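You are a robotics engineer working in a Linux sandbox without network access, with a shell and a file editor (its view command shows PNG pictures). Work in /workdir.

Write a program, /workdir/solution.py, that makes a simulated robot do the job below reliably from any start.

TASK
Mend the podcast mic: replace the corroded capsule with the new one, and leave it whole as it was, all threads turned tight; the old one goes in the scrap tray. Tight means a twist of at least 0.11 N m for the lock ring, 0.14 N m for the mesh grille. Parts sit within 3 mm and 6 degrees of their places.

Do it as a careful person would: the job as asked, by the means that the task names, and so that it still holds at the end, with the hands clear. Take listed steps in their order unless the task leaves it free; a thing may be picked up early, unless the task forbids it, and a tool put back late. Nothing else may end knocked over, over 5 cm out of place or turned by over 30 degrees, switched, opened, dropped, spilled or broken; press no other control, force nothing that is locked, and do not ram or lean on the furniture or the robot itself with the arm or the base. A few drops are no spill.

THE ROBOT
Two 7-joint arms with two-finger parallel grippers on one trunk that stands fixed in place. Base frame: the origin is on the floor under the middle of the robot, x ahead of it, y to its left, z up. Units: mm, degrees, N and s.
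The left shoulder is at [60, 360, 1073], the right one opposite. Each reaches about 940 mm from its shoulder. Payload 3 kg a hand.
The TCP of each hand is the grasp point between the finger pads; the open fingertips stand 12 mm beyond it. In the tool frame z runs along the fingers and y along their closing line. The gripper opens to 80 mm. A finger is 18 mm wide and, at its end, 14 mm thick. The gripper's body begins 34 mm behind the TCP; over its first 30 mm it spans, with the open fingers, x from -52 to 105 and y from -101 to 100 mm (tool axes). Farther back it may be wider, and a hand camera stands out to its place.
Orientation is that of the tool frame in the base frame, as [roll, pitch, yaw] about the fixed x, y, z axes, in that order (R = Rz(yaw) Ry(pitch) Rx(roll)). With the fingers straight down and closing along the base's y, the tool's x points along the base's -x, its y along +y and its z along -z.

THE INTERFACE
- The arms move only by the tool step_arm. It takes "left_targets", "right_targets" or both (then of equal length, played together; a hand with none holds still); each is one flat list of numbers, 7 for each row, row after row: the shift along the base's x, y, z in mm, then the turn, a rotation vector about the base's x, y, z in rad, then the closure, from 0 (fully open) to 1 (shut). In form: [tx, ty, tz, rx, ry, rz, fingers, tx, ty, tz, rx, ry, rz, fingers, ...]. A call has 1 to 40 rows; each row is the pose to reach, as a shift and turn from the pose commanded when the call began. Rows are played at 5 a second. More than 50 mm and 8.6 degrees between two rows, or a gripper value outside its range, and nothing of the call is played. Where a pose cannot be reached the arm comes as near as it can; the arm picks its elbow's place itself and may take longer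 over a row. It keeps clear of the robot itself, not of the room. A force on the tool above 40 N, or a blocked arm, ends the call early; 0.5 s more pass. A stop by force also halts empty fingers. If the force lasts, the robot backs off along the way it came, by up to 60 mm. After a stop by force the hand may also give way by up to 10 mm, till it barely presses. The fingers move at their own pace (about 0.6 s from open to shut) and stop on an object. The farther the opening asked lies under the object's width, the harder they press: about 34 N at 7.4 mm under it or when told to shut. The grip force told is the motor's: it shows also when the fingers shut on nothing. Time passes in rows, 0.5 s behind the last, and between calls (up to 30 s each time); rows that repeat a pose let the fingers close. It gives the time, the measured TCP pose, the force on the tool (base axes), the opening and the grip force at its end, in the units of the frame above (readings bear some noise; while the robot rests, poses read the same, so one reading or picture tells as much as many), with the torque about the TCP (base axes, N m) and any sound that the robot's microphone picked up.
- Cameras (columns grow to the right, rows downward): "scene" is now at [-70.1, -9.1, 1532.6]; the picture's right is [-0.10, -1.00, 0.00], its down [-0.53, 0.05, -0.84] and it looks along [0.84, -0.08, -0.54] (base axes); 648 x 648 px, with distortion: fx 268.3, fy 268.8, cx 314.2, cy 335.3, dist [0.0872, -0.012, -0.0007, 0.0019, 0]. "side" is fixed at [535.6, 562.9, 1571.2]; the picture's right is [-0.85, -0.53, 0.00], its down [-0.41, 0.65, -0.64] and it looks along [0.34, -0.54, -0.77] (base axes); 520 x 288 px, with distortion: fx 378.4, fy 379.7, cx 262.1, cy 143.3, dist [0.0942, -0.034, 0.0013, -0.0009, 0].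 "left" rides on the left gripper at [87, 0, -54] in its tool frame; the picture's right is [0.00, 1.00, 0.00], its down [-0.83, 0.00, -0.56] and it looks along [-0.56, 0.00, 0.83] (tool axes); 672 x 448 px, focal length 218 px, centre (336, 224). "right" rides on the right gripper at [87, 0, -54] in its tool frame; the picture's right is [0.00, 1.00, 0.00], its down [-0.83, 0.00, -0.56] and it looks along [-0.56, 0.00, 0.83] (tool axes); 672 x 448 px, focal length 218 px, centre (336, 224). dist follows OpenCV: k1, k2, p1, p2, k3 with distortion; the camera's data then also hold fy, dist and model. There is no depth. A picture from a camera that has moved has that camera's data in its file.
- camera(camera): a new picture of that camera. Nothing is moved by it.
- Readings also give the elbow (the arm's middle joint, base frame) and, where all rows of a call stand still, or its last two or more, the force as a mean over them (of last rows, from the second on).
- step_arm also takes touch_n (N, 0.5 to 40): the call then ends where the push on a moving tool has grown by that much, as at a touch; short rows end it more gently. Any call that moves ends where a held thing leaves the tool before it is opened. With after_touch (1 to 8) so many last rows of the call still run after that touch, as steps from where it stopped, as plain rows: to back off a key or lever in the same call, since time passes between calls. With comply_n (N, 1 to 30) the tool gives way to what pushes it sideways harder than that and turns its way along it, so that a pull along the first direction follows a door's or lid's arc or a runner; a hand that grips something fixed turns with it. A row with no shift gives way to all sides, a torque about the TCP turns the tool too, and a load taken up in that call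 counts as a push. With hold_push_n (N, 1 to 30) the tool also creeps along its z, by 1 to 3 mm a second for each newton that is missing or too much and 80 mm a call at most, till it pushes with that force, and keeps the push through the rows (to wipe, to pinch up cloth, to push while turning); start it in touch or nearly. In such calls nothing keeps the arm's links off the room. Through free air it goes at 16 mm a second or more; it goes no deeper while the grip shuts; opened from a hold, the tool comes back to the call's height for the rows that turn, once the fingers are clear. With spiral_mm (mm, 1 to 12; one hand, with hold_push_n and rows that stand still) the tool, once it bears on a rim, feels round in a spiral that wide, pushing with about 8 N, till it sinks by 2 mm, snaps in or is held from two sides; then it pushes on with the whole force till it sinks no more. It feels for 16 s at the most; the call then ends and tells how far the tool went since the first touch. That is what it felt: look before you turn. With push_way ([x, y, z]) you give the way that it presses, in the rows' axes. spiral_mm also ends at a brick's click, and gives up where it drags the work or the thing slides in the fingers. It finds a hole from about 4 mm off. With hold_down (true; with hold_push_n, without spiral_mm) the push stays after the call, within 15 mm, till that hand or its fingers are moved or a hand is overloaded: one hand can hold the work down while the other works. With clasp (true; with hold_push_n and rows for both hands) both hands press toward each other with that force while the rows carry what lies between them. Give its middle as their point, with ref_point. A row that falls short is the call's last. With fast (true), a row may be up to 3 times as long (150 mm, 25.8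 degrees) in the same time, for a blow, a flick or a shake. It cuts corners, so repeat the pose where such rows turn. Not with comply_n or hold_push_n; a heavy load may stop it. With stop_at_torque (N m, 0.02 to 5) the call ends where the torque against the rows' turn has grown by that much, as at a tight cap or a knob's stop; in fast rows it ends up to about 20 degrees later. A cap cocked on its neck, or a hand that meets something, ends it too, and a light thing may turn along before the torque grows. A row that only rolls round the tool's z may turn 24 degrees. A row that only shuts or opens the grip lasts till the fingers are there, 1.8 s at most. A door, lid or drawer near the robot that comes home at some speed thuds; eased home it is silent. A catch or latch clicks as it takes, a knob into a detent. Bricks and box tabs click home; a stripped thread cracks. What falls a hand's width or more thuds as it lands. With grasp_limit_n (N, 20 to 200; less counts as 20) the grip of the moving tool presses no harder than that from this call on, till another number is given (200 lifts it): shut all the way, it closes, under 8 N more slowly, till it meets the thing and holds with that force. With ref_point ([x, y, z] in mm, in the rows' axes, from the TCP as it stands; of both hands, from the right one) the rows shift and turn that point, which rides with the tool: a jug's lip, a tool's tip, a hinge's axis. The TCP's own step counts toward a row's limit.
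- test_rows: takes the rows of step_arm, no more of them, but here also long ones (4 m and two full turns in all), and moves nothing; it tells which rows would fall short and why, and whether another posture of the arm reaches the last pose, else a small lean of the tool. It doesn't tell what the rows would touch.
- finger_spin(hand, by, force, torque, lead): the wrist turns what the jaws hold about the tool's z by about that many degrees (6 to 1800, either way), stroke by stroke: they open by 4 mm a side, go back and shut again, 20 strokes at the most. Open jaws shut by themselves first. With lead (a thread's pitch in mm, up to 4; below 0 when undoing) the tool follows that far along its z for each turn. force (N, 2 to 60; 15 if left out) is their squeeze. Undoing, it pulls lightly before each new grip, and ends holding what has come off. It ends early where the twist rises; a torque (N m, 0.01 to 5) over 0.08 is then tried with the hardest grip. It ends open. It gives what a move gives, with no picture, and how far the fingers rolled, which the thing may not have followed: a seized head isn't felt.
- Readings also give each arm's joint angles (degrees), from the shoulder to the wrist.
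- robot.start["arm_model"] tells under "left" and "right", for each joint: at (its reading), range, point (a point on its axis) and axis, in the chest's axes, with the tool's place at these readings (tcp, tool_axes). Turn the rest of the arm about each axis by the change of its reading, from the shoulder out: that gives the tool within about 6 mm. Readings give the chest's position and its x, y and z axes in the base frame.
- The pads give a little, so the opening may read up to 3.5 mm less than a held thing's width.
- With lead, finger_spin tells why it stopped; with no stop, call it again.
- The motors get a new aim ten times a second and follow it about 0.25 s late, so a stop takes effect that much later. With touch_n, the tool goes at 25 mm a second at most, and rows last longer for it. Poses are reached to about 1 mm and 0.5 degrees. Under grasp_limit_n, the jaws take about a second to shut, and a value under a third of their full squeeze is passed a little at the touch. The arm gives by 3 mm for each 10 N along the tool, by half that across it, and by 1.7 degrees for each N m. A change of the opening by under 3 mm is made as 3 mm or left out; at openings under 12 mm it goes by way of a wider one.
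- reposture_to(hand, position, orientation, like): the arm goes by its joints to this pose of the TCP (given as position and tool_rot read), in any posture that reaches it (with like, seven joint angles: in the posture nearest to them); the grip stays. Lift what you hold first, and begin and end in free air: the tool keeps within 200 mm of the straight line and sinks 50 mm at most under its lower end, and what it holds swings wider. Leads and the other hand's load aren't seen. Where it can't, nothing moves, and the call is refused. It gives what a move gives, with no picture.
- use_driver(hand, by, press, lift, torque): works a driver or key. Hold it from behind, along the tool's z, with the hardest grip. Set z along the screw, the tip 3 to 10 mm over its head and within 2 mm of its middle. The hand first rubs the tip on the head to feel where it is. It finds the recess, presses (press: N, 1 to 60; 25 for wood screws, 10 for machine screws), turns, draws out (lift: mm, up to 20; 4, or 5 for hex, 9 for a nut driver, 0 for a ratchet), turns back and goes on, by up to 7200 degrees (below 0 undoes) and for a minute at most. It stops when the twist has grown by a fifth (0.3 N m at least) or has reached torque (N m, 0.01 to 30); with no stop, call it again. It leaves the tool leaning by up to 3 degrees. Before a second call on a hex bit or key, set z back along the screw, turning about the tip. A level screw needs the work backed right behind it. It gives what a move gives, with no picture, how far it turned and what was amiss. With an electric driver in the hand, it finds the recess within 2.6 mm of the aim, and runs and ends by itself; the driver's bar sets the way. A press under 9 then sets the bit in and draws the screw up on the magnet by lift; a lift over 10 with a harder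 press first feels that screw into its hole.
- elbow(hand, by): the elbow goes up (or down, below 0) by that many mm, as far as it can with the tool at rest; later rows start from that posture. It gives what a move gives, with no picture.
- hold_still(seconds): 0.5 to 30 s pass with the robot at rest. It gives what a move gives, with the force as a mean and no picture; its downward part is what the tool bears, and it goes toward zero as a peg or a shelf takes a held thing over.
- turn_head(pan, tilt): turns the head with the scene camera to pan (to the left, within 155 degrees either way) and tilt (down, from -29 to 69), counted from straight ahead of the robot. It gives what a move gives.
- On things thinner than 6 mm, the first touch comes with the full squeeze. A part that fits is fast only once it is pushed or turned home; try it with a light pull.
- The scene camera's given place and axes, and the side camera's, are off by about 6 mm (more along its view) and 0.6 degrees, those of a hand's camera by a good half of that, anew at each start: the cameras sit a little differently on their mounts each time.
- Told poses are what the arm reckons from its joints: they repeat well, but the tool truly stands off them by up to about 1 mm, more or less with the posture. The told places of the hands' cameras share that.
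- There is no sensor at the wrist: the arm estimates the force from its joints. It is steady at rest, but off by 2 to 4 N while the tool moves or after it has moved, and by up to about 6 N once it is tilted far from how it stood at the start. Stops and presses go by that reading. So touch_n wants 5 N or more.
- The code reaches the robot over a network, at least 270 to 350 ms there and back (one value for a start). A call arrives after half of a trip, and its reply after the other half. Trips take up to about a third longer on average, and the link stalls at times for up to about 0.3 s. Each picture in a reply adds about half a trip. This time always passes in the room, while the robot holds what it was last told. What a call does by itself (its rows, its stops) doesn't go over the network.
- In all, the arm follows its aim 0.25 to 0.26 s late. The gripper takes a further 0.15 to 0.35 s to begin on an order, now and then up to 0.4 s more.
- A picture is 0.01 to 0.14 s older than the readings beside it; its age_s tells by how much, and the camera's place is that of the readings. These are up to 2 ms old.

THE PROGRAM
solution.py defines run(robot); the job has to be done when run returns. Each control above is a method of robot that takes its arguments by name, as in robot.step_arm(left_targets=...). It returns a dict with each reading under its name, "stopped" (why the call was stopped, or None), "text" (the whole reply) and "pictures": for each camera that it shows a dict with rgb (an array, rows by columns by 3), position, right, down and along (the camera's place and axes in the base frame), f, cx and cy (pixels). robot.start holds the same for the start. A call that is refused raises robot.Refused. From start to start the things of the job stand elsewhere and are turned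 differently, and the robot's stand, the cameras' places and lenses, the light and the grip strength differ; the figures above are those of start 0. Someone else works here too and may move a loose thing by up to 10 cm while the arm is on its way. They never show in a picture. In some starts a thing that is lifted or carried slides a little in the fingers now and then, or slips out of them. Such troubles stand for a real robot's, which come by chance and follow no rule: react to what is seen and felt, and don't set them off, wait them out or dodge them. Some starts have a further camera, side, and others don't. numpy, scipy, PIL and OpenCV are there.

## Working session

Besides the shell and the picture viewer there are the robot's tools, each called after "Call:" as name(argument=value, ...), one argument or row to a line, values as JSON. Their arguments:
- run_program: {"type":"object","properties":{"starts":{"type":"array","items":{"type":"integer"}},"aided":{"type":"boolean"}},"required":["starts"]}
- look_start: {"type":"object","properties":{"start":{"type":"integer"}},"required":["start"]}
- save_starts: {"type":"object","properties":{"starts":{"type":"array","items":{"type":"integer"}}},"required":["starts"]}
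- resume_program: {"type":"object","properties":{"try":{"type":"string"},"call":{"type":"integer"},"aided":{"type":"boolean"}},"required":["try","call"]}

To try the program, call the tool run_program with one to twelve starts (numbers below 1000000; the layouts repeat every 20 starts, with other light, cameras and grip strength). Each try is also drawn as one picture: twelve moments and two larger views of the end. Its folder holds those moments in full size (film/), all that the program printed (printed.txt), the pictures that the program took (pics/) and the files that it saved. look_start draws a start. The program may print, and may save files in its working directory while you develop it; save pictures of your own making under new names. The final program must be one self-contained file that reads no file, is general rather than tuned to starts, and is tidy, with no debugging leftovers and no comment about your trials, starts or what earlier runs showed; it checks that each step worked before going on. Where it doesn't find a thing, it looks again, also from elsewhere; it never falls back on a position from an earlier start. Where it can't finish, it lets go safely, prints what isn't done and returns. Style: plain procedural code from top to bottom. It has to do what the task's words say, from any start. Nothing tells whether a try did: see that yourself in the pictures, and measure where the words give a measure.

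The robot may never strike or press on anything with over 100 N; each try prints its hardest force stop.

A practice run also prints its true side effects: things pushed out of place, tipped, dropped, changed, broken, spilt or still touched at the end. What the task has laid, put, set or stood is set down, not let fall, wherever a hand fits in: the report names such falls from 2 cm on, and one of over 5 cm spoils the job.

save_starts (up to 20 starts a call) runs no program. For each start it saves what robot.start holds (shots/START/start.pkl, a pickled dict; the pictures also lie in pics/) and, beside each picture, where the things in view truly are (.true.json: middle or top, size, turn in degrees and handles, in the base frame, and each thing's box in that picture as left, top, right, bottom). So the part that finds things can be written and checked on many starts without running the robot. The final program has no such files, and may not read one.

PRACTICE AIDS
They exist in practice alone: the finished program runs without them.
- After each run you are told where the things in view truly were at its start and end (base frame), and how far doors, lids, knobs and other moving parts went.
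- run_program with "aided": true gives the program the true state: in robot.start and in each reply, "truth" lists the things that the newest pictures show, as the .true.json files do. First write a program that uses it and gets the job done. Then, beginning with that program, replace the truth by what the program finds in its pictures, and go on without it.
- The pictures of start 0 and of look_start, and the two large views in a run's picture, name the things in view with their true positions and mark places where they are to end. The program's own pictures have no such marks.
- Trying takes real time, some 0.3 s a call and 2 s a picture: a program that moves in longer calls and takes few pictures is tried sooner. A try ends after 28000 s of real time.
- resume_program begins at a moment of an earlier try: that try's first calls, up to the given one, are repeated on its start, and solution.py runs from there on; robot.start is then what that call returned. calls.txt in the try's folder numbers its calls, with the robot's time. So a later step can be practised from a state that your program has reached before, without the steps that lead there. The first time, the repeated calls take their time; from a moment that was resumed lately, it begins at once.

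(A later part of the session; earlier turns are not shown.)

```bash
cd /workdir; cat src/c_see.py src/d_plan.py
```

```text
# ---------------------------------------------------------------- seeing

def look(hand):
    """Take a picture with a hand's camera and prepare it for matching."""
    picture = robot.camera(camera=hand)["pictures"][hand]
    return prepare(hand, picture, *measured(hand), reading[hand + "_finger_gap"])


def prepare(hand, picture, pos, rot, gap):
    view = dict(hand=hand, origin=np.array(picture["position"], float), f=picture["f"],
                axes=np.array([picture[k] for k in ("right", "down", "along")], float),
                centre=np.array([picture["cx"], picture["cy"]]) - 0.5)
    rgb = cv2.GaussianBlur(picture["rgb"].astype(np.float32), (0, 0), 0.7)
    clear = np.ones(rgb.shape[:2], np.uint8)
    clear[:2] = clear[:, :2] = clear[:, -2:] = 0
    body = pixels(view, pos + rot.apply([30.0, 0.0, -34.0]))
    clear[int(body[1]):] = 0
    for side in (-1, 1):
        corners = [(x, side * (gap / 2 + y), z) for x in (-12, 12)
                   for y, z in ((-1, 13), (16, 13), (-1, -10), (10, -34), (42, -34))]
        finger = pixels(view, pos + rot.apply(corners))
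        cv2.fillConvexPoly(clear, cv2.convexHull(finger.astype(np.int32)), 0)
    view["clear"] = clear > 0
    plain = rgb[view["clear"] & (np.ptp(rgb, axis=2) < 0.3 * rgb.max(axis=2))]
    white = np.median(plain[plain[:, 1] >= np.percentile(plain[:, 1], 40)], axis=0)
    view["rgb"] = rgb = rgb / white
    view["slope"] = np.stack([cv2.Sobel(rgb, -1, 1, 0), cv2.Sobel(rgb, -1, 0, 1)], axis=2) / 8
    light = rgb.mean(axis=2)
    red, _, blue = np.moveaxis(np.log((rgb + 0.05) / (rgb[..., 1:2] + 0.05)), 2, 0)
    tint = np.hypot(red, blue)
    view["is"] = dict(black=(light < 0.55) & (tint < 0.45),
                      silver=(light > 0.3) & (tint < 0.35),
                      blue=(blue > 0.3) & (red < -0.3),
                      gold=(blue < -0.4) & (red > 0.05) & (red < 0.45),
                      brown=(red > 0.25) & (blue < -0.05) & (light < 0.6),
                      red=(red > 0.75) & (blue > -0.15),
                      desk=(light > 0.4) & (tint < 0.25))
    return view


def pixels(view, points, lens=None):
    """Where points show in a picture; lens is the camera's shift (mm) and turn (degrees) on its mount."""
    lens = arms[view["hand"]]["lens"] if lens is None else lens
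    axes = Rotation.from_rotvec(-lens[3:], degrees=True).as_matrix()
    local = ((points - view["origin"]) @ view["axes"].T - lens[:3]) @ axes.T
    return view["centre"] + view["f"] * local[..., :2] / np.maximum(local[..., 2:], 1.0)


def sample(image, at):
    """The nearest pixels; what lies outside reads as the border."""
    return image[np.clip(np.rint(at[..., 1]), 0, image.shape[0] - 1).astype(int),
                 np.clip(np.rint(at[..., 0]), 0, image.shape[1] - 1).astype(int)]


def hidden(points, eye, shape):
    """Which points have one of the shape's cylinders between them and the eye."""
    ray = eye - points
    rise = np.where(np.abs(ray[..., 2]) < 1e-6, 1e-6, ray[..., 2])
    nearest = -np.sum(points[..., :2] * ray[..., :2], axis=-1) / (np.sum(ray[..., :2] ** 2, axis=-1) + 1e-9)
    blocked = np.zeros(points.shape[:-1], bool)
    for radius, low, high in shape:
        ends = np.array([low + 0.2 - points[..., 2], high - 0.2 - points[..., 2]]) / rise
        enter, leave = np.maximum(ends.min(axis=0), 0), np.minimum(ends.max(axis=0), 1)
        spot = points[..., :2] + np.clip(nearest, enter, leave)[..., None] * ray[..., :2]
        blocked |= (enter < leave) & (np.sum(spot ** 2, axis=-1) < (radius - 0.1) ** 2)
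    return blocked


def outline(name, eye, spacing):
    """The edges of a thing as seen from each eye, in its own axes: points, tangents, which show."""
    part = PARTS[name]
    facing = np.arctan2(eye[:, 1:2], eye[:, :1])
    points, tangents = [], []

    def add(radius, angle, height, upright=False):
        angle, height = np.broadcast_arrays(angle, height)
        cos, sin = np.cos(angle), np.sin(angle)
        points.append(np.stack([radius * cos, radius * sin, height], axis=-1))
        tangents.append(0 * points[-1] + UP if upright else np.stack([-sin, cos, 0 * cos], axis=-1))

    for radius, height, arc in part["rims"]:
        count = int(2 * np.pi * radius / spacing)
        angle = (np.arange(count) + 0.5) * 2 * np.pi / count - np.pi
        keep = dict(near=np.abs(angle) < 1.2, far=np.abs(angle) > 1.4, all=np.ones(count, bool))[arc]
        add(radius, facing + angle[keep], height)
    for radius, low, high in part["shape"][:1]:
        graze = np.arccos(np.minimum(radius / np.hypot(eye[:, :1], eye[:, 1:2]), 1))
        for side in (-1, 1):
            add(radius, facing + side * graze, np.arange(low + 3, high - 2.9, spacing), True)
    points, tangents = np.concatenate(points, axis=1), np.concatenate(tangents, axis=1)
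    return points, tangents, ~hidden(points, eye[:, None], part["shape"])


def projected(view, name, feet, rot, spacing):
    """The outline of a thing at each of the feet: own points, pixels, edge normals, which show, which are in view."""
    points, tangents, shown = outline(name, (view["origin"] - feet) @ rot, spacing)
    placed = feet[:, None] + points @ rot.T
    at = pixels(view, placed)
    way = pixels(view, placed + 0.5 * tangents @ rot.T) - at
    normal = way[..., ::-1] * [1, -1] / (np.linalg.norm(way, axis=-1, keepdims=True) + 1e-9)
    return points, at, normal, shown, shown & sample(view["clear"], at)


def coloured(view, name, feet, rot):
    """The share of a thing's near side that has its colour, at each of the feet."""
    colour, radius, low, high = PARTS[name]["skin"]
    eye = (view["origin"] - feet) @ rot
    angle = np.arctan2(eye[:, 1:2], eye[:, :1]) + np.tile([-0.8, -0.3, 0.3, 0.8], 3)
    height = np.repeat(np.linspace(low, high, 3), 4) + 0 * angle
    points = np.stack([radius * np.cos(angle), radius * np.sin(angle), height], axis=-1)
    return sample(view["is"][colour], pixels(view, feet[:, None] + points @ rot.T)).mean(axis=1)


def likeness(view, name, feet, rot=UPRIGHT):
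    """How well a picture shows the thing at each of the feet, from 0 to 1."""
    score = coloured(view, name, feet, rot)
    score[score < 0.5] = 0
    chosen = np.flatnonzero(score)
    for batch in np.array_split(chosen, len(chosen) // 3000 + 1):
        _, at, normal, shown, usable = projected(view, name, feet[batch], rot, PARTS[name]["shape"][0][0] / 5 + 1)
        slope = sample(view["slope"], at)
        across = np.linalg.norm(np.einsum("nmd,nmdc->nmc", normal, slope), axis=-1)
        along = np.sqrt(np.maximum(np.sum(slope ** 2, axis=(-1, -2)) - across ** 2, 0))
        edge = np.maximum(across - 1.5 * along, 0) / (across + PARTS[name]["faint"])
        count = np.maximum(usable.sum(axis=1), 0.75 * shown.sum(axis=1)) + 1
        score[batch] = np.sqrt(score[batch]) * (edge * usable).sum(axis=1) / count
    return score


def edges(view, name, foot, rot, span):
    """The picture's edges beside the expected outline: own points, edge pixels, normals, weights."""
    points, at, normal, _, usable = (a[0] for a in projected(view, name, foot[None], rot, 2.0))
    points, at, normal = points[usable], at[usable], normal[usable]
    steps = np.arange(-span, span + 0.01, 0.25)
    line = (at[:, None] + steps[:, None] * normal[:, None]).astype(np.float32)
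    if not len(line):
        return points, at, normal, np.zeros(0)
    across, down = (cv2.remap(np.ascontiguousarray(view["slope"][:, :, i]), line, None, cv2.INTER_CUBIC)
                    for i in (0, 1))
    strength = np.linalg.norm(across * normal[:, :1, None] + down * normal[:, 1:, None], axis=-1)
    best = np.argmax(strength * (1 - 0.5 * (steps / span) ** 2), axis=1)
    around = np.clip(best[:, None] + np.arange(-5, 6), 0, len(steps) - 1)
    peak = np.take_along_axis(strength, around, axis=1)
    share = np.maximum(peak - 0.7 * peak.max(axis=1, keepdims=True), 1e-9)
    offset = (share * steps[around]).sum(axis=1) / share.sum(axis=1)
    weight = peak.max(axis=1) / (peak.max(axis=1) + 2 * PARTS[name]["faint"])
    return points, at + offset[:, None] * normal, normal, weight


def solve(sightings, pose, leeway):
    """Fit (view, edges) pairs. pose(x) gives the thing's foot, its axes and the lens; x may stray by about leeway."""
    leeway = np.array(leeway, float)

    def misses(x):
        foot, rot, lens = pose(x)
        return np.concatenate([0.3 * x / leeway] + [
            weight * np.sum((pixels(view, foot + points @ rot.T, lens) - at) * normal, axis=1)
            for view, (points, at, normal, weight) in sightings])

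    return least_squares(misses, 0 * leeway, loss="soft_l1", f_scale=0.4, x_scale=leeway).x


def refine(view, name, pose, leeway):
    x = np.zeros(len(leeway))
    for span in (4, 2.5, 2):
        x = solve([(view, edges(view, name, *pose(x)[:2], span))], pose, leeway)
    return x


def grid(centre, radius, spacing):
    steps = np.arange(-int(radius / spacing), int(radius / spacing) + 1) * spacing
    shifts = np.stack(np.meshgrid(steps, steps, 0.0), axis=-1).reshape(-1, 3)
    return centre + shifts[np.linalg.norm(shifts, axis=1) <= radius]


def locate(view, name, near, radius, on_desk=False):
    """Where a thing stands upright within a radius of a place, or None."""
    feet = grid(near, radius, np.linalg.norm(near - view["origin"]) / 130)
    if on_desk:
        allowed = ndimage.binary_fill_holes(ndimage.binary_closing(world["bare"], iterations=3))
        for other, foot in things.items():
            if other != name and other == "mic":
                allowed &= ~cells_within(foot, PARTS[other]["radius"])
        feet = feet[sample(allowed, cell_of(feet))]
        if not len(feet):
            return None
    score = likeness(view, name, feet)
    foot = feet[np.argmax(score)]
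    if score.max() > 0.5 * PARTS[name]["sure"]:
        foot = foot + [*refine(view, name, lambda x: (foot + [*x, 0], UPRIGHT, None), [3, 3]), 0]
        if likeness(view, name, foot[None])[0] > PARTS[name]["sure"]:
            return foot
    return None


def on_plane(view, at, height):
    """Where the rays of pixels meet a level plane."""
    lens = arms[view["hand"]]["lens"]
    rays = np.c_[(at - view["centre"]) / view["f"], np.ones(len(at))]
    rays = Rotation.from_rotvec(lens[3:], degrees=True).apply(rays) @ view["axes"]
    origin = view["origin"] + lens[:3] @ view["axes"]
    return (origin + rays * (height - origin[2]) / np.minimum(rays[:, 2:], -0.05))[:, :2]


def locate_tray(view):
    """The corners of the red tray's footprint, or None unless all of it shows."""
    red = (view["is"]["red"] & view["clear"]).astype(np.uint8)
    red = cv2.morphologyEx(red, cv2.MORPH_OPEN, np.ones((2, 2)), anchor=(0, 0))
    count, labels, stats, _ = cv2.connectedComponentsWithStats(cv2.dilate(red, np.ones((5, 5))))
    for label in 1 + np.argsort(-stats[1:, cv2.CC_STAT_AREA])[:4]:
        hull = cv2.convexHull(np.argwhere((labels == label) & (red > 0))[:, ::-1].astype(np.float32))[:, 0]
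        if len(hull) < 4:
            continue
        low, high = (on_plane(view, hull, world["desk"] + z).astype(np.float32) for z in (4, TRAY_HEIGHT))
        area, shared = cv2.intersectConvexConvex(low, high)
        if area > 0.8 * np.prod(TRAY_SIZE):
            box = cv2.minAreaRect(shared)
            if np.abs(np.sort(box[1]) - TRAY_SIZE).max() < 14:
                return cv2.boxPoints(box).astype(float)
    return None


def map_bare_desk(view):
    """Mark the cells that this picture shows as plain desk joined to the desk round the mic."""
    rough = cv2.GaussianBlur(view["slope"].reshape(*view["clear"].shape, 6)[..., 1::3], (0, 0), 0.8)
    plain = view["clear"] & view["is"]["desk"] & (np.linalg.norm(rough, axis=2) < 0.014)
    labels, _ = ndimage.label(ndimage.binary_opening(plain, np.ones((5, 5))))
    cells = sample(labels, pixels(view, np.dstack([CELLS, np.full(CELLS.shape[:2], world["desk"])])))
    round_mic = cells[(cells > 0) & (np.linalg.norm(CELLS - things["mic"][:2], axis=2) < 150)]
    if len(round_mic):
        world["bare"] |= cells == np.bincount(round_mic).argmax()


# ---------------------------------------------------------------- planning

def cell_of(points):
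    """Cell indices of places, in the order that sample takes."""
    return (np.asarray(points)[..., 1::-1] - CELLS[0, 0, ::-1]) / CELL


def cells_within(xy, radius):
    return np.linalg.norm(CELLS - xy[:2], axis=2) <= radius


def tray_cells():
    return cv2.fillConvexPoly(np.zeros(CELLS.shape[:2], np.uint8), np.rint(cell_of(world["tray"])).astype(np.int32), 1) > 0


def chart():
    """Work out the open desk and the height of the clutter from what has been seen bare."""
    bare = world["bare"] | ndimage.binary_dilation(tray_cells(), iterations=4)
    for name, foot in things.items():
        bare |= cells_within(foot, PARTS[name]["radius"] + 20)
    world["bare"] = bare
    filled = ndimage.binary_fill_holes(bare)
    labels, _ = ndimage.label(ndimage.binary_opening(filled, np.ones((13, 13))))
    top = labels == sample(labels, cell_of(things["mic"]))
    world["open"] = top & bare
    # Whatever hides the desk behind it may rise as steeply as a leaflet on a stand.
    row = np.arange(len(bare))[:, None]
    behind = (row - np.maximum.accumulate(np.where(filled, row, -1), axis=0)) * CELL
    tall = np.where(np.maximum.accumulate(top, axis=0), np.minimum(15 + 1.4 * behind, 280), 0)
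    world["clutter"] = np.where(bare, 0, np.where(filled, 20, tall))


def mic_height():
    return max([56] + [PARTS[name]["seat"] + PARTS[name]["height"] for name in world["stack"]])


def obstacles(*ignore):
    """The height above which the hand is clear, for each cell."""
    heights = world["clutter"].copy()
    if "tray" not in ignore:
        heights[tray_cells()] = TRAY_HEIGHT
    for name, foot in things.items():
        if name == "mic" or name not in ignore:
            heights[cells_within(foot, PARTS[name]["radius"] + 2)] = PARTS[name]["height"]
    if "mic" not in ignore:
        heights[cells_within(things["mic"], 27)] = mic_height()
    return world["desk"] + ndimage.maximum_filter(np.where(heights > 0, heights + 5, 0), 5)


def hand_points(opening):
    """Points on the underside of the fingers, the gripper, its camera and the wrist, in tool axes."""
    points = [(x, side * (opening / 2 + y), z) for x in (-9, 9) for side in (-1, 1)
              for y, z in ((0, 12), (14, 12), (22, -8), (36, -26))]
    points += [(x, y, z) for y in range(-102, 103, 17) for x, z in ((22, -34), (0, -34), (-22, -34), (-52, -52))]
    points += [(x, y, -42) for x in range(30, 106, 15) for y in (-14, 14)]
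    points += [radius * heading(angle) - height * UP for radius, height in ((50, 105), (90, 110)) for angle in range(0, 360, 15)]
    return np.array(points, float)


def lowest(pose, heights, opening, held=None):
    """The lowest height of the TCP at which the hand, and what it holds, are clear at this pose."""
    points = tool(*pose[3:]).apply(hand_points(opening))
    if held:
        rim = [PARTS[held]["radius"] * heading(angle) - grip_height(held, pose[4]) * UP for angle in range(0, 360, 30)]
        points = np.vstack([points, rim])
    return np.max(sample(heights, cell_of(points + pose[:3])) - points[:, 2])


def grip_height(name, pitch):
    return PARTS[name]["grip"] + 0.15 * abs(pitch)


def grip_opening(name):
    return min(PARTS[name]["gap"] + 26, 80)


def travel(hand, pos, yaw, pitch=0.0, margin=None):
    """Go to a pose, or as near above it as is clear, keeping over everything on the way."""
    arm = arms[hand]
    margin = margin or (8 if arm["held"] else 20)
    heights, gap = obstacles(), reading[hand + "_finger_gap"]
    here, goal = pose_of(hand), np.array([*pos, yaw, pitch])
    way = goal - here
    path = np.linspace(here, goal, int(max(np.linalg.norm(way[:2]) / 15, np.hypot(*way[3:]) / 7.4)) + 2)
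    clear = ndimage.maximum_filter1d([lowest(pose, heights, gap, arm["held"]) + margin for pose in path], 5)
    # One arch: never down and up again.
    path[:, 2] = np.maximum(path[:, 2], clear)
    path[:, 2] = np.minimum(np.maximum.accumulate(path[:, 2]), np.maximum.accumulate(path[::-1, 2])[::-1])
    if path[0, 2] > here[2] + 1:
        move(hand, path[0, :3])
    if not follow(hand, path[1:]):
        raise Trouble(f"the {hand} arm was stopped on its way: {reading['stopped'] or 'out of reach'}")


def use(hand):
    """Get the other arm out of the way."""
    other = HANDS[1 - HANDS.index(hand)]
    rest = arms[other]["shoulder"] + [390, np.sign(arms[other]["shoulder"][1]) * 80, -45]
    if np.linalg.norm(arms[other]["pos"] - rest) > 10:
        travel(other, arms[other]["pos"] * [1, 1, 0] + [0, 0, max(arms[other]["pos"][2], world["desk"] + 160)],
               arms[other]["yaw"], arms[other]["pitch"])
        travel(other, rest, 0.0)


def yaw_for(hand, name, foot, pitch, *ignore):
    """A yaw at which the hand reaches a part at this place and is clear of the rest, or None."""
    heights = obstacles(name, *ignore)
    pos = foot + grip_height(name, pitch) * UP
    low, high = arms[hand]["roll"]
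    for turn in sorted(range(-195, 196, 15), key=lambda turn: abs(abs(turn) - 180 * (pitch < 0))):
        pose = np.array([*pos, bearing(hand, pos) + turn, pitch])
        if (low + 20 < turn < high - 20 and slack(hand, pos, tool(*pose[3:])) > 12
                and lowest(pose, heights, grip_opening(name)) < pos[2]):
            return pose[3]
    return None


def pitch_for(hand, name, *places):
    """The least tilt with which the hand can hold a part upright at all (foot, ignored) places, or None."""
    for pitch in (0, 8, -8, 15, -15, 22, -22, 28, -28, 35, -35):
        if all(yaw_for(hand, name, foot, pitch, ignore) is not None for foot, ignore in places):
            return pitch
    return None


def free_spot(name, near, *grips):
    """A roomy place on the desk close to near, where each (hand, pitch) can hold the part."""
    room = ndimage.distance_transform_edt(world["open"] & ~tray_cells()) * CELL
    crowding = np.maximum(85 - room, 0)
    for other, foot in things.items():
        if other != name:
            apart = np.linalg.norm(CELLS - foot[:2], axis=2)
            room = np.minimum(room, apart - PARTS[other]["radius"] - 15)
            crowding += np.maximum((140 if {name, other} & {"mic", "grille"} else 90) - apart, 0)
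    cost = np.linalg.norm(CELLS - near[:2], axis=2) + 3 * crowding
    cost[room < PARTS[name]["radius"] + 20] = np.inf
    cost[::2] = cost[:, ::2] = np.inf
    for index in np.argsort(cost, axis=None)[:np.isfinite(cost).sum()]:
        foot = np.array([*CELLS.reshape(-1, 2)[index], world["desk"]])
        if (all(slack(hand, foot, tool(bearing(hand, foot), abs(pitch))) > 25 for hand, pitch in grips)
                and all(yaw_for(hand, name, foot, pitch) is not None for hand, pitch in grips)):
            return foot
    raise Trouble(f"there is no free place for the {LABELS[name]}")
```

```bash
cd /workdir; cat src/e_job.py src/z_dev.py; cat dev.sh exp.sh mk.sh LL; cat src/x_exp.py
```

```text
# ---------------------------------------------------------------- finding the things

def survey():
    """Find the mic, the new capsule and the tray from above the desk's front, and map the desk."""
    middle = (arms["left"]["pos"] + arms["right"]["pos"]) / 2
    views = []
    for shift in ([0, 0], [-60, 130], [-60, -130], [50, 0]):
        for hand, side in zip(HANDS, (1, -1)):
            move(hand, [600 + shift[0], middle[1] + shift[1] + 180 * side, 980], 0, 15)
        views += [look(hand) for hand in HANDS]
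        if "mic" not in things:
            best = 0.7
            for height in range(668, 813, 12):
                feet = grid(np.array([750, middle[1], height]), 450, 4)
                score = sum(likeness(view, "mic", feet) for view in views[-2:])
                if score.max() > best:
                    best, things["mic"], world["desk"] = score.max(), feet[np.argmax(score)], height
        if "mic" in things:
            for view in views:
                map_bare_desk(view)
            trays = [tray for tray in map(locate_tray, views) if tray is not None]
            capsule = first(locate(view, "new", things["mic"], 450, True) for view in views)
            if trays and capsule is not None:
                world["tray"], things["new"] = max(trays, key=lambda t: cv2.contourArea(t.astype(np.float32))), capsule
                chart()
                return
    raise Trouble("the mic, the new capsule and the scrap tray were not all found")


def first(results):
    return next((result for result in results if result is not None), None)


def feel_desk(hand):
    """Take the desk's height by touching it with the fingertips."""
    spot = free_spot("ring", things["mic"], (hand, 0))
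    travel(hand, spot + 45 * UP, yaw_for(hand, "ring", spot, 0))
    jaws(hand, 20)
    if not lower(hand, 65, speed=12):
        raise Trouble("the desk was not felt where it was seen")
    world["desk"] = measured(hand)[0][2] - 13.2
    for foot in things.values():
        foot[2] = world["desk"]
    rise(hand, 40)


def calibrate(hand, name):
    """Work out how the hand's camera sits on its mount, by looking at one thing from several sides."""
    jaws(hand, 80)
    for _ in range(3):
        sightings = []
        for turn, height in ((0, 190), (-165, 150), (80, 160), (-60, 125)):
            pos = within_reach(hand, things[name] + height * UP, DOWN, 15)
            travel(hand, pos, bearing(hand, pos) + turn * arms[hand]["sense"])
            view = look(hand)
            foot = locate(view, name, things[name], 25)
            if foot is None and not sightings:
                find(hand, name)
            elif foot is not None:
                foot = foot + refine(view, name, lambda x: (foot + x, UPRIGHT, None), [3, 3, 3])
                sightings.append((view, edges(view, name, foot, UPRIGHT, 2)))
        if len(sightings) >= 3:
            x = solve(sightings, lambda x: (things[name] + [*x[:2], 0], UPRIGHT, x[2:]), [30, 30, 3, 3, 3, 0.3, 0.3, 0.3])
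            things[name], arms[hand]["lens"] = things[name] + [*x[:2], 0], x[2:]
            checks = [locate(view, name, things[name], 4) for view, _ in sightings]
            if all(foot is not None and np.linalg.norm(foot - things[name]) < 1.2 for foot in checks):
                arms[hand]["calibrated"] = True
                for view, _ in sightings:
                    map_bare_desk(view)
                chart()
                return
            arms[hand]["lens"] = np.zeros(6)
    raise Trouble(f"the {hand} camera's views of the {LABELS[name]} do not agree")


def find(hand, name, view=None):
    """Update where a thing stands on the desk; where it is not in this view, look from elsewhere."""
    last = things[name]
    view = view or look(hand)
    foot = first(locate(view, name, last, radius, radius > 20) for radius in (10, 150))
    for turn, back, height in ((0, 0, 200), (-90, 40, 200), (70, 80, 230), (-165, 60, 230), (0, 160, 250)):
        if foot is not None:
            break
        pos = within_reach(hand, last + height * UP - back * heading(bearing(hand, last)), DOWN, 20)
        travel(hand, pos, bearing(hand, pos) + turn * arms[hand]["sense"])
        foot = locate(look(hand), name, last, 300, True)
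    if foot is None:
        raise Trouble(f"the {LABELS[name]} was not found")
    things[name] = foot
    return np.linalg.norm(foot - last)


def in_hand(hand, view):
    """The held part's foot in the base frame, and its lean in degrees, as the picture shows them."""
    name = arms[hand]["held"]
    pos, rot = measured(hand)
    ahead, axis = heading(arms[hand]["yaw"]), rot.apply([0, 1, 0])
    drop = grip_height(name, arms[hand]["pitch"])

    def pose(x):
        lean = Rotation.from_rotvec(axis * x[2], degrees=True)
        return pos + x[0] * ahead + x[1] * UP + x[3] * axis - lean.apply(drop * UP), lean.as_matrix(), None

    x = refine(view, name, pose, [2, 2, 2, 0.5])
    return pose(x)[0], x


# ---------------------------------------------------------------- handling the parts

def foot_of(name):
    return things["mic"] + PARTS[name]["seat"] * UP if name in world["stack"] else things[name]


def grasp(hand, name, pitch=0, turn=None):
    """Take hold of a part on the desk or on the mic."""
    base = "mic" if name in world["stack"] else name
    use(hand)
    if not arms[hand]["calibrated"]:
        calibrate(hand, base)
    for _ in range(5):
        foot = foot_of(name)
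        yaw = yaw_for(hand, name, foot, pitch, base) if turn is None else bearing(hand, foot) + turn
        if yaw is None:
            raise Moved(f"the {LABELS[name]} is out of this grip's reach")
        travel(hand, foot + (PARTS[name]["height"] + (30 if base == "mic" else 65)) * UP, yaw, pitch)
        jaws(hand, grip_opening(name))
        if find(hand, base) > 8:
            continue
        goal = foot_of(name) + grip_height(name, pitch) * UP
        move(hand, goal + (PARTS[name]["height"] - PARTS[name]["grip"] + 22) * UP)
        touched = lower(hand, arms[hand]["pos"][2] - goal[2], speed=25, force=10)
        seen = None if touched else locate(look(hand), base, things[base], 6)
        if seen is not None:
            if np.linalg.norm(seen - things[base]) > 3:
                things[base] = seen
            settle(hand, foot_of(name) + grip_height(name, pitch) * UP)
            jaws(hand, 0, GRIP)
            if gripping(hand, name):
                arms[hand]["held"] = name
                return
            jaws(hand, grip_opening(name))
        move(hand, [*arms[hand]["pos"][:2], foot[2] + PARTS[name]["height"] + 35])
    raise Trouble(f"the {LABELS[name]} could not be gripped")


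def pick_up(hand, name, pitch=0):
    grasp(hand, name, pitch)
    del things[name]
    rise(hand, 12, step=6)
    in_hand(hand, look(hand))


def let_go(hand, name):
    jaws(hand, PARTS[name]["gap"] + 14)
    rise(hand, PARTS[name]["height"] - PARTS[name]["grip"] + 35, step=15)


def set_down(hand, foot, *ignore):
    """Carry the held part to a place and stand it there."""
    name, pitch = arms[hand]["held"], arms[hand]["pitch"]
    pitch = round(pitch)
    goal = foot + grip_height(name, pitch) * UP
    travel(hand, goal + 10 * UP, yaw_for(hand, name, foot, pitch, *ignore), pitch)
    in_hand(hand, look(hand))
    if arms[hand]["pos"][2] > goal[2] + 12:
        lower(hand, arms[hand]["pos"][2] - goal[2] - 8, speed=25, force=8)
    if not lower(hand, arms[hand]["pos"][2] - goal[2] + 8):
        raise Trouble(f"nothing bore the {LABELS[name]} where it was to stand")
    let_go(hand, name)


def put_aside(hand, near, *grips):
    name = arms[hand]["held"]
    foot = free_spot(name, near, (hand, round(arms[hand]["pitch"])), *grips)
    set_down(hand, foot)
    things[name] = foot
    find(hand, name)


def comes_free(hand):
    """Ease the held part up a little; if the mic comes along, put it back."""
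    start, aim = measured(hand)[0][2], arms[hand]["pos"]
    for _ in range(8):
        rise(hand, 1, step=0.3)
        if measured(hand)[0][2] > start + 1.5:
            break
    move(hand, aim + 8 * UP, step=1)
    view = look(hand)
    lift = refine(view, "mic", lambda x: (things["mic"] + 2 * UP + x, UPRIGHT, None), [1, 1, 5])[2] + 2
    log('lift', lift)
    if lift > 2.5:
        rise(hand, -8, step=2)
    return lift <= 2.5


def lift_off(hand):
    name = arms[hand]["held"]
    world["stack"].remove(name)
    height = world["desk"] + mic_height() + grip_height(name, arms[hand]["pitch"]) + 10
    rise(hand, height - arms[hand]["pos"][2], step=6)


def stroke_ends(hand):
    """The turns from the arm's bearing between which the wrist makes its strokes."""
    middle = arms[hand]["roll"].mean()
    return middle - 120, middle + 120


def regrip(hand, yaw, height):
    name = arms[hand]["held"]
    jaws(hand, PARTS[name]["gap"] + 16)
    twist(hand, yaw - arms[hand]["yaw"], climb=height - arms[hand]["pos"][2])
    settle(hand, np.array([*things["mic"][:2], height]), yaw, 0)
    jaws(hand, 0, GRIP)
    if not gripping(hand, name):
        raise Slipped(f"the {LABELS[name]} was missed between two strokes", hand, name)
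    arms[hand]["held"] = name


def unscrew(hand, name):
    start, end = stroke_ends(hand)
    grasp(hand, name, turn=start)
    start, end = arms[hand]["yaw"], arms[hand]["yaw"] + end - start
    seated = foot_of(name)[2] + PARTS[name]["grip"]
    # Pressed on the desk, the mic does not turn along while the thread is loosened.
    rise(hand, -4, step=2)
    turned = twist(hand, 30, rate=4)
    rise(hand, 4, step=2)
    while turned < 2.5 * THREAD_TURN:
        angle = end - arms[hand]["yaw"]
        turned += twist(hand, angle, climb=angle / 360 * THREAD_PITCH)
        if turned > THREAD_TURN and comes_free(hand):
            return lift_off(hand)
        regrip(hand, start, seated + min(turned, THREAD_TURN) / 360 * THREAD_PITCH)
    raise Trouble(f"the {LABELS[name]} does not come off")


def pull_off(hand, name, pitch=0):
    grasp(hand, name, pitch)
    if not comes_free(hand):
        raise Trouble(f"the {LABELS[name]} is stuck")
    lift_off(hand)


def seat(hand, turn, depth):
    """Carry the held part over the mic and lower it until its foot is at this height above the desk."""
    name = arms[hand]["held"]
    hover = mic_height() + PARTS[name]["grip"] + 8
    for _ in range(4):
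        travel(hand, things["mic"] + hover * UP, bearing(hand, things["mic"]) + turn, margin=2)
        view = look(hand)
        if find(hand, "mic", view) > 8:
            continue
        foot, x = in_hand(hand, view)
        offset = -PARTS[name]["grip"] * UP
        settle(hand, np.array([*(things["mic"] - offset)[:2], arms[hand]["pos"][2]]))
        goal = world["desk"] + depth - offset[2]
        before = np.inf
        while True:
            lower(hand, arms[hand]["pos"][2] - goal + 6, force=5)
            above = measured(hand)[0][2] - goal
            log('seat', name, above)
            if above < 2.5:
                world["stack"].append(name)
                return
            if above > before - 1:
                break
            before = above
            play(hand, [(0 * UP, 0 * UP, 0)] * 2, hold_push_n=6, spiral_mm=3)
            take_measured_pose(hand)
            rise(hand, 1)
    raise Trouble(f"the {LABELS[name]} does not go onto the mic")


def press_home(hand):
    rise(hand, -8, step=1)
    rise(hand, 8, step=2)
    rise(hand, 1.5, step=2)
    rise(hand, -1.5, step=2)
    rise(hand, -8, step=1)
    rise(hand, 8, step=2)
    let_go(hand, arms[hand]["held"])


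def screw_on(hand, name):
    end, start = stroke_ends(hand)
    lead_in = THREAD_TURN / 360 * THREAD_PITCH
    seat(hand, start, PARTS[name]["seat"] + lead_in)
    start, end = arms[hand]["yaw"], arms[hand]["yaw"] + end - start
    seated = foot_of(name)[2] + PARTS[name]["grip"]
    turned = 0
    while True:
        rise(hand, -1.5, step=2)
        angle = end - arms[hand]["yaw"]
        turned -= twist(hand, angle, rate=6, climb=angle / 360 * THREAD_PITCH, stop_at_torque=0.2)
        stopped = reading["stopped"]
        regrip(hand, start, seated + max(lead_in - turned / 360 * THREAD_PITCH, 0))
        if stopped:
            break
        if turned > 2.5 * THREAD_TURN:
            raise Trouble(f"the {LABELS[name]} does not take on its thread")
    log('turned', turned); look(hand)
    rise(hand, -4, step=2)
    twist(hand, -25, rate=1.5, stop_at_torque=0.25)
    look(hand)
    let_go(hand, name)


def shift_mic(hand, goal):
    """Carry the whole mic a short way, just over the desk."""
    pitch = pitch_for(hand, "grille", *((foot + PARTS["grille"]["seat"] * UP, "mic") for foot in (things["mic"], goal)))
    grasp(hand, "grille", pitch)
    rise(hand, 6, step=2)
    move(hand, arms[hand]["pos"] + goal - things["mic"], step=5)
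    rise(hand, -6, step=1.5)
    let_go(hand, "grille")
    things["mic"] = goal
    find(hand, "mic")


def tray_middle():
    return np.array([*world["tray"].mean(axis=0), world["desk"] + TRAY_FLOOR])


def other(hand):
    return HANDS[1 - HANDS.index(hand)]


def best_grip(hand, name, *places):
    """The hand and the tilt that suit these places best, or None; the given hand is preferred."""
    grips = [(h, pitch_for(h, name, *places)) for h in HANDS]
    grips = [grip for grip in grips if grip[1] is not None]
    return min(grips, key=lambda grip: abs(grip[1]) + 15 * (grip[0] != hand), default=None)


def scrap(hand):
    """Take the corroded capsule to the tray, or to a place from which the other hand can."""
    on_mic = "old" in world["stack"]
    start, goal = (foot_of("old"), "mic" if on_mic else None), (tray_middle(), "tray")
    grip = best_grip(hand, "old", start, goal)
    take = pull_off if on_mic else pick_up
    if grip:
        take(grip[0], "old", grip[1])
        set_down(grip[0], *goal)
        look(grip[0])
    else:
        giver, taker = best_grip(hand, "old", start), best_grip(hand, "old", goal)
        take(giver[0], "old", giver[1])
        put_aside(giver[0], (start[0] + goal[0]) / 2, taker)


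def fit(hand, name):
    """Put a part on the mic, or first bring it to where the working hand can take it upright."""
    if yaw_for(hand, name, things[name], 0) is None:
        start = things[name]
        fetcher, pitch = best_grip(hand, name, (start, None))
        pick_up(fetcher, name, pitch)
        put_aside(fetcher, (things["mic"] + start) / 2, (hand, 0))
        return
    pick_up(hand, name)
    if name in ("ring", "grille"):
        screw_on(hand, name)
    else:
        seat(hand, 0, PARTS[name]["seat"])
        press_home(hand)


def recover(hand, name):
    where = arms[hand]["pos"]
    look(hand)
    rise(hand, 60)
    jaws(hand, 80)
    view = look(hand)
    if name in world["stack"]:
        world["stack"].remove(name)
    if locate(view, name, things["mic"] + PARTS[name]["seat"] * UP, 4) is not None and name != "new" and "new" not in world["stack"]:
        world["stack"].append(name)
        return
    things[name] = np.array([*where[:2], world["desk"]])
    find(hand, name, view)


def mend():
    survey()
    hand = max(HANDS, key=lambda h: slack(h, things["mic"], DOWN))
    use(hand)
    feel_desk(hand)
    calibrate(hand, "mic")
    stack, home = world["stack"], None
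    for _ in range(40):
        try:
            near = within_reach(hand, things["mic"] + 60 * UP, DOWN, 25) - 60 * UP
            if np.linalg.norm(near - things["mic"]) > 8 and "old" in stack and "grille" in stack:
                home = things["mic"]
                shift_mic(hand, near)
            elif "old" in stack and stack[-1] != "old":
                (pull_off if stack[-1] == "liner" else unscrew)(hand, stack[-1])
                put_aside(hand, things["mic"])
            elif "old" in stack or "old" in things:
                scrap(hand)
            elif len(stack) < 4:
                fit(hand, ("new", "ring", "liner", "grille")[len(stack)])
            elif home is not None:
                shift_mic(hand, home)
                home = None
            else:
                break
        except Slipped as slip:
            log("SLIP", slip)
            recover(*slip.args[1:])
        except Moved as moved:
            log("MOVED", moved)
    look(hand)
    use(other(hand))


def run(the_robot):
    global robot
    robot = the_robot
    set_up_arms()
    world.update(bare=np.zeros(CELLS.shape[:2], bool), stack=["old", "ring", "liner", "grille"])
    try:
        mend()
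        print("done")
    except Trouble as trouble:
        print("Not done:", trouble)
        log("TROUBLE", trouble)
        for hand in HANDS:
            if arms[hand]["pos"][0] > 520:
                look(hand)
                arms[hand]["held"] = None
                rise(hand, 70)
                look(hand)

# ---- development wrapper (not part of the final program)
import pickle as _pickle, json as _json
_LOG = open('log.txt', 'w')
_SHOTS = []
_KNOWN = ('time_s', 'left_', 'right_', 'chest', 'head', 'left joints', 'right joints', 'stops so')
def log(*a):
    _LOG.write(' '.join(str(np.round(x, 1).tolist()) if isinstance(x, (np.ndarray, np.floating, float)) else str(x) for x in a) + '\n'); _LOG.flush()
_SHORT = {'podcast mic': 'mic', 'new capsule': 'new', 'corroded capsule': 'old', 'pop liner': 'liner', 'lock ring': 'ring', 'mesh grille': 'grille', 'scrap tray': 'tray'}
class _Spy:
    def __init__(self, r):
        self._r = r; self.start = r.start; self.Refused = r.Refused; self.n = 0; self.seen = {}
    def __getattr__(self, name):
        def call(**kw):
            import inspect
            st = [f.function for f in inspect.stack(0)[1:10] if f.function not in ('play', 'run', '_run', 'follow', 'move', 'mend', '<module>', '_run_code', '_run_module_as_main','<genexpr>')]
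            self.n += 1
            r = getattr(self._r, name)(**kw)
            ch = {}
            for t in r.get('truth', []):
                if t['name'] in _SHORT:
                    v = [int(x) for x in t['centre']] + [int(t['yaw']), int(t['tilt'])]
                    if self.seen.get(t['name']) != v:
                        self.seen[t['name']] = v; ch[_SHORT[t['name']]] = v
            if name == 'camera':
                h = kw['camera']
                p = r['pictures'][h]
                _SHOTS.append(dict(call=self.n, hand=h, pic={k: (cv2.imencode('.png', v)[1] if k == 'rgb' else v) for k, v in p.items()}, truth=r.get('truth'), by=st,
                                   pos=reading.get(h + '_position'), rot=reading.get(h + '_tool_rot'), gap=reading.get(h + '_finger_gap')))
                _TRUE.update({_SHORT[t['name']]: t for t in r.get('truth', []) if t['name'] in _SHORT})
                _SHOTS[-1].update(lens=arms[h]['lens'].copy(), held=arms[h]['held'], desk=world.get('desk'), stack=list(world.get('stack', [])), things={k: v.copy() for k, v in things.items()}, yaw=arms[h]['yaw'], pitch=arms[h]['pitch'])
                log('#%d' % self.n, 'cam%d' % (len(_SHOTS) - 1), h[0], '<'.join(st[1:3]), ch or '')
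            else:
                h = kw.get('hand') or ('left' if 'left_targets' in kw else 'right')
                extra = [l.replace('stopped in row', 'STOP').replace('the commanded pose is now the measured one', 'M')[:120] for l in r['text'].split('\n') if not l.startswith(_KNOWN)]
                opt = {k: v for k, v in kw.items() if 'targets' not in k}
                j = r[h + '_joint angles']
                log('#%d' % self.n, r['time_s'], '<'.join(st[:3]), h[0], r[h + '_position'], r[h + '_tool_rot'], 'F', r[h + '_ft_force'], 'Mz', r[h + '_moment'][2], 'gap', r[h + '_finger_gap'], r[h + '_grasp_force'], 'j', int(j[2]), int(j[3]), int(j[6]), opt or '', extra or '')
            return r
        return call
_TRUE = {}
_locate = locate
def locate(view, name, near, radius, *a, **k):
    f = _locate(view, name, near, radius, *a, **k)
    t = _TRUE.get(name)
    log('   loc', name, radius, None if f is None else f, '' if f is None else 'score %.2f' % likeness(view, name, f[None])[0], '' if f is None or not t else 'err', '' if f is None or not t else f[:2] - t['centre'][:2])
    return f
_in_hand = in_hand
def in_hand(hand, view):
    r = _in_hand(hand, view)
    t = _TRUE.get(arms[hand]['held'])
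    log('   inhand', arms[hand]['held'], r[1], r[0], t and [*t['centre'][:2], t['foot_top_z'][0], t['tilt']])
    return r
_run = run
def run(r):
    try:
        _run(_Spy(r))
    except Exception:
        import traceback; log('CRASH', traceback.format_exc()); raise
    finally:
        _pickle.dump(_SHOTS, open('shots.pkl', 'wb'))
cd /workdir; ./mk.sh src/a_head.py src/a_parts.py src/b_move.py src/c_see.py src/d_plan.py src/e_job.py src/z_dev.py
cd /workdir; ./mk.sh src/a_head.py src/a_parts.py src/b_move.py src/c_see.py src/d_plan.py src/e_job.py src/x_exp.py src/x1.py src/z_dev.py
#!/bin/bash
cd /workdir; cat "$@" > solution.py; python3 -m py_compile solution.py
#!/usr/bin/env python3
# compact log: LL run [regex to keep] [from call] [to call]
import sys,re,glob
d=sorted(glob.glob(f'/workdir/runs/{sys.argv[1]}*'))[-1]
pat=sys.argv[2] if len(sys.argv)>2 else '.'
a=int(sys.argv[3]) if len(sys.argv)>3 else 0; b=int(sys.argv[4]) if len(sys.argv)>4 else 1e9
n=0
for l in open(d+'/log.txt'):
    m=re.match(r'#(\d+) ',l)
    if m: n=int(m.group(1))
    if not a<=n<=b or not re.search(pat,l): continue
    l=l.rstrip().replace(', ',',')
    m=re.match(r'#(\d+) [\d.]+ (\S*) (\w) (\S+) \[(\S+),(\S+),(\S+)\] F (\S+) Mz (\S+) gap (\S+) \S+ j (\S+) (\S+) (\S+) (.*)',l)
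    if m:
        g=m.groups(); ex=re.sub(r'\{.*?\}','',g[13]); ex=re.sub(r' \(\w+ hand\): the force on the tool changed.*','t',ex)
        l=f"#{g[0]} {'<'.join(x[:7] for x in g[1].split('<')[:2])} {g[2]}{g[3]} y{float(g[6]):.0f} F{g[7]} M{g[8]} g{g[9]} {ex.strip()[:90]}"
    print(l.replace('.0,',',').replace('.0]',']')[:210])

def tr(h='left', *names):
    r = robot.camera(camera=h)
    log('      ', [(_SHORT[t['name']], t['centre'], t['yaw'], t['tilt']) for t in r['truth'] if _SHORT.get(t['name']) in names])
def resume(r):
    global robot
    robot = r
    reading.update(r.start)
    st = _pickle.load(open('/workdir/shots/0/start.pkl', 'rb')) if False else None
    for hand, s in zip(HANDS, (1, -1)):
        arms[hand] = dict(shoulder=np.array([60., 360 * s, 1073]), drop=207., offset=88., span=719., sense=s, roll=np.sort(s * np.array([-209., 119])), yaw=0.0, opening=80.0, held=None, lens=np.zeros(6), calibrated=True)
        take_measured_pose(hand)
```

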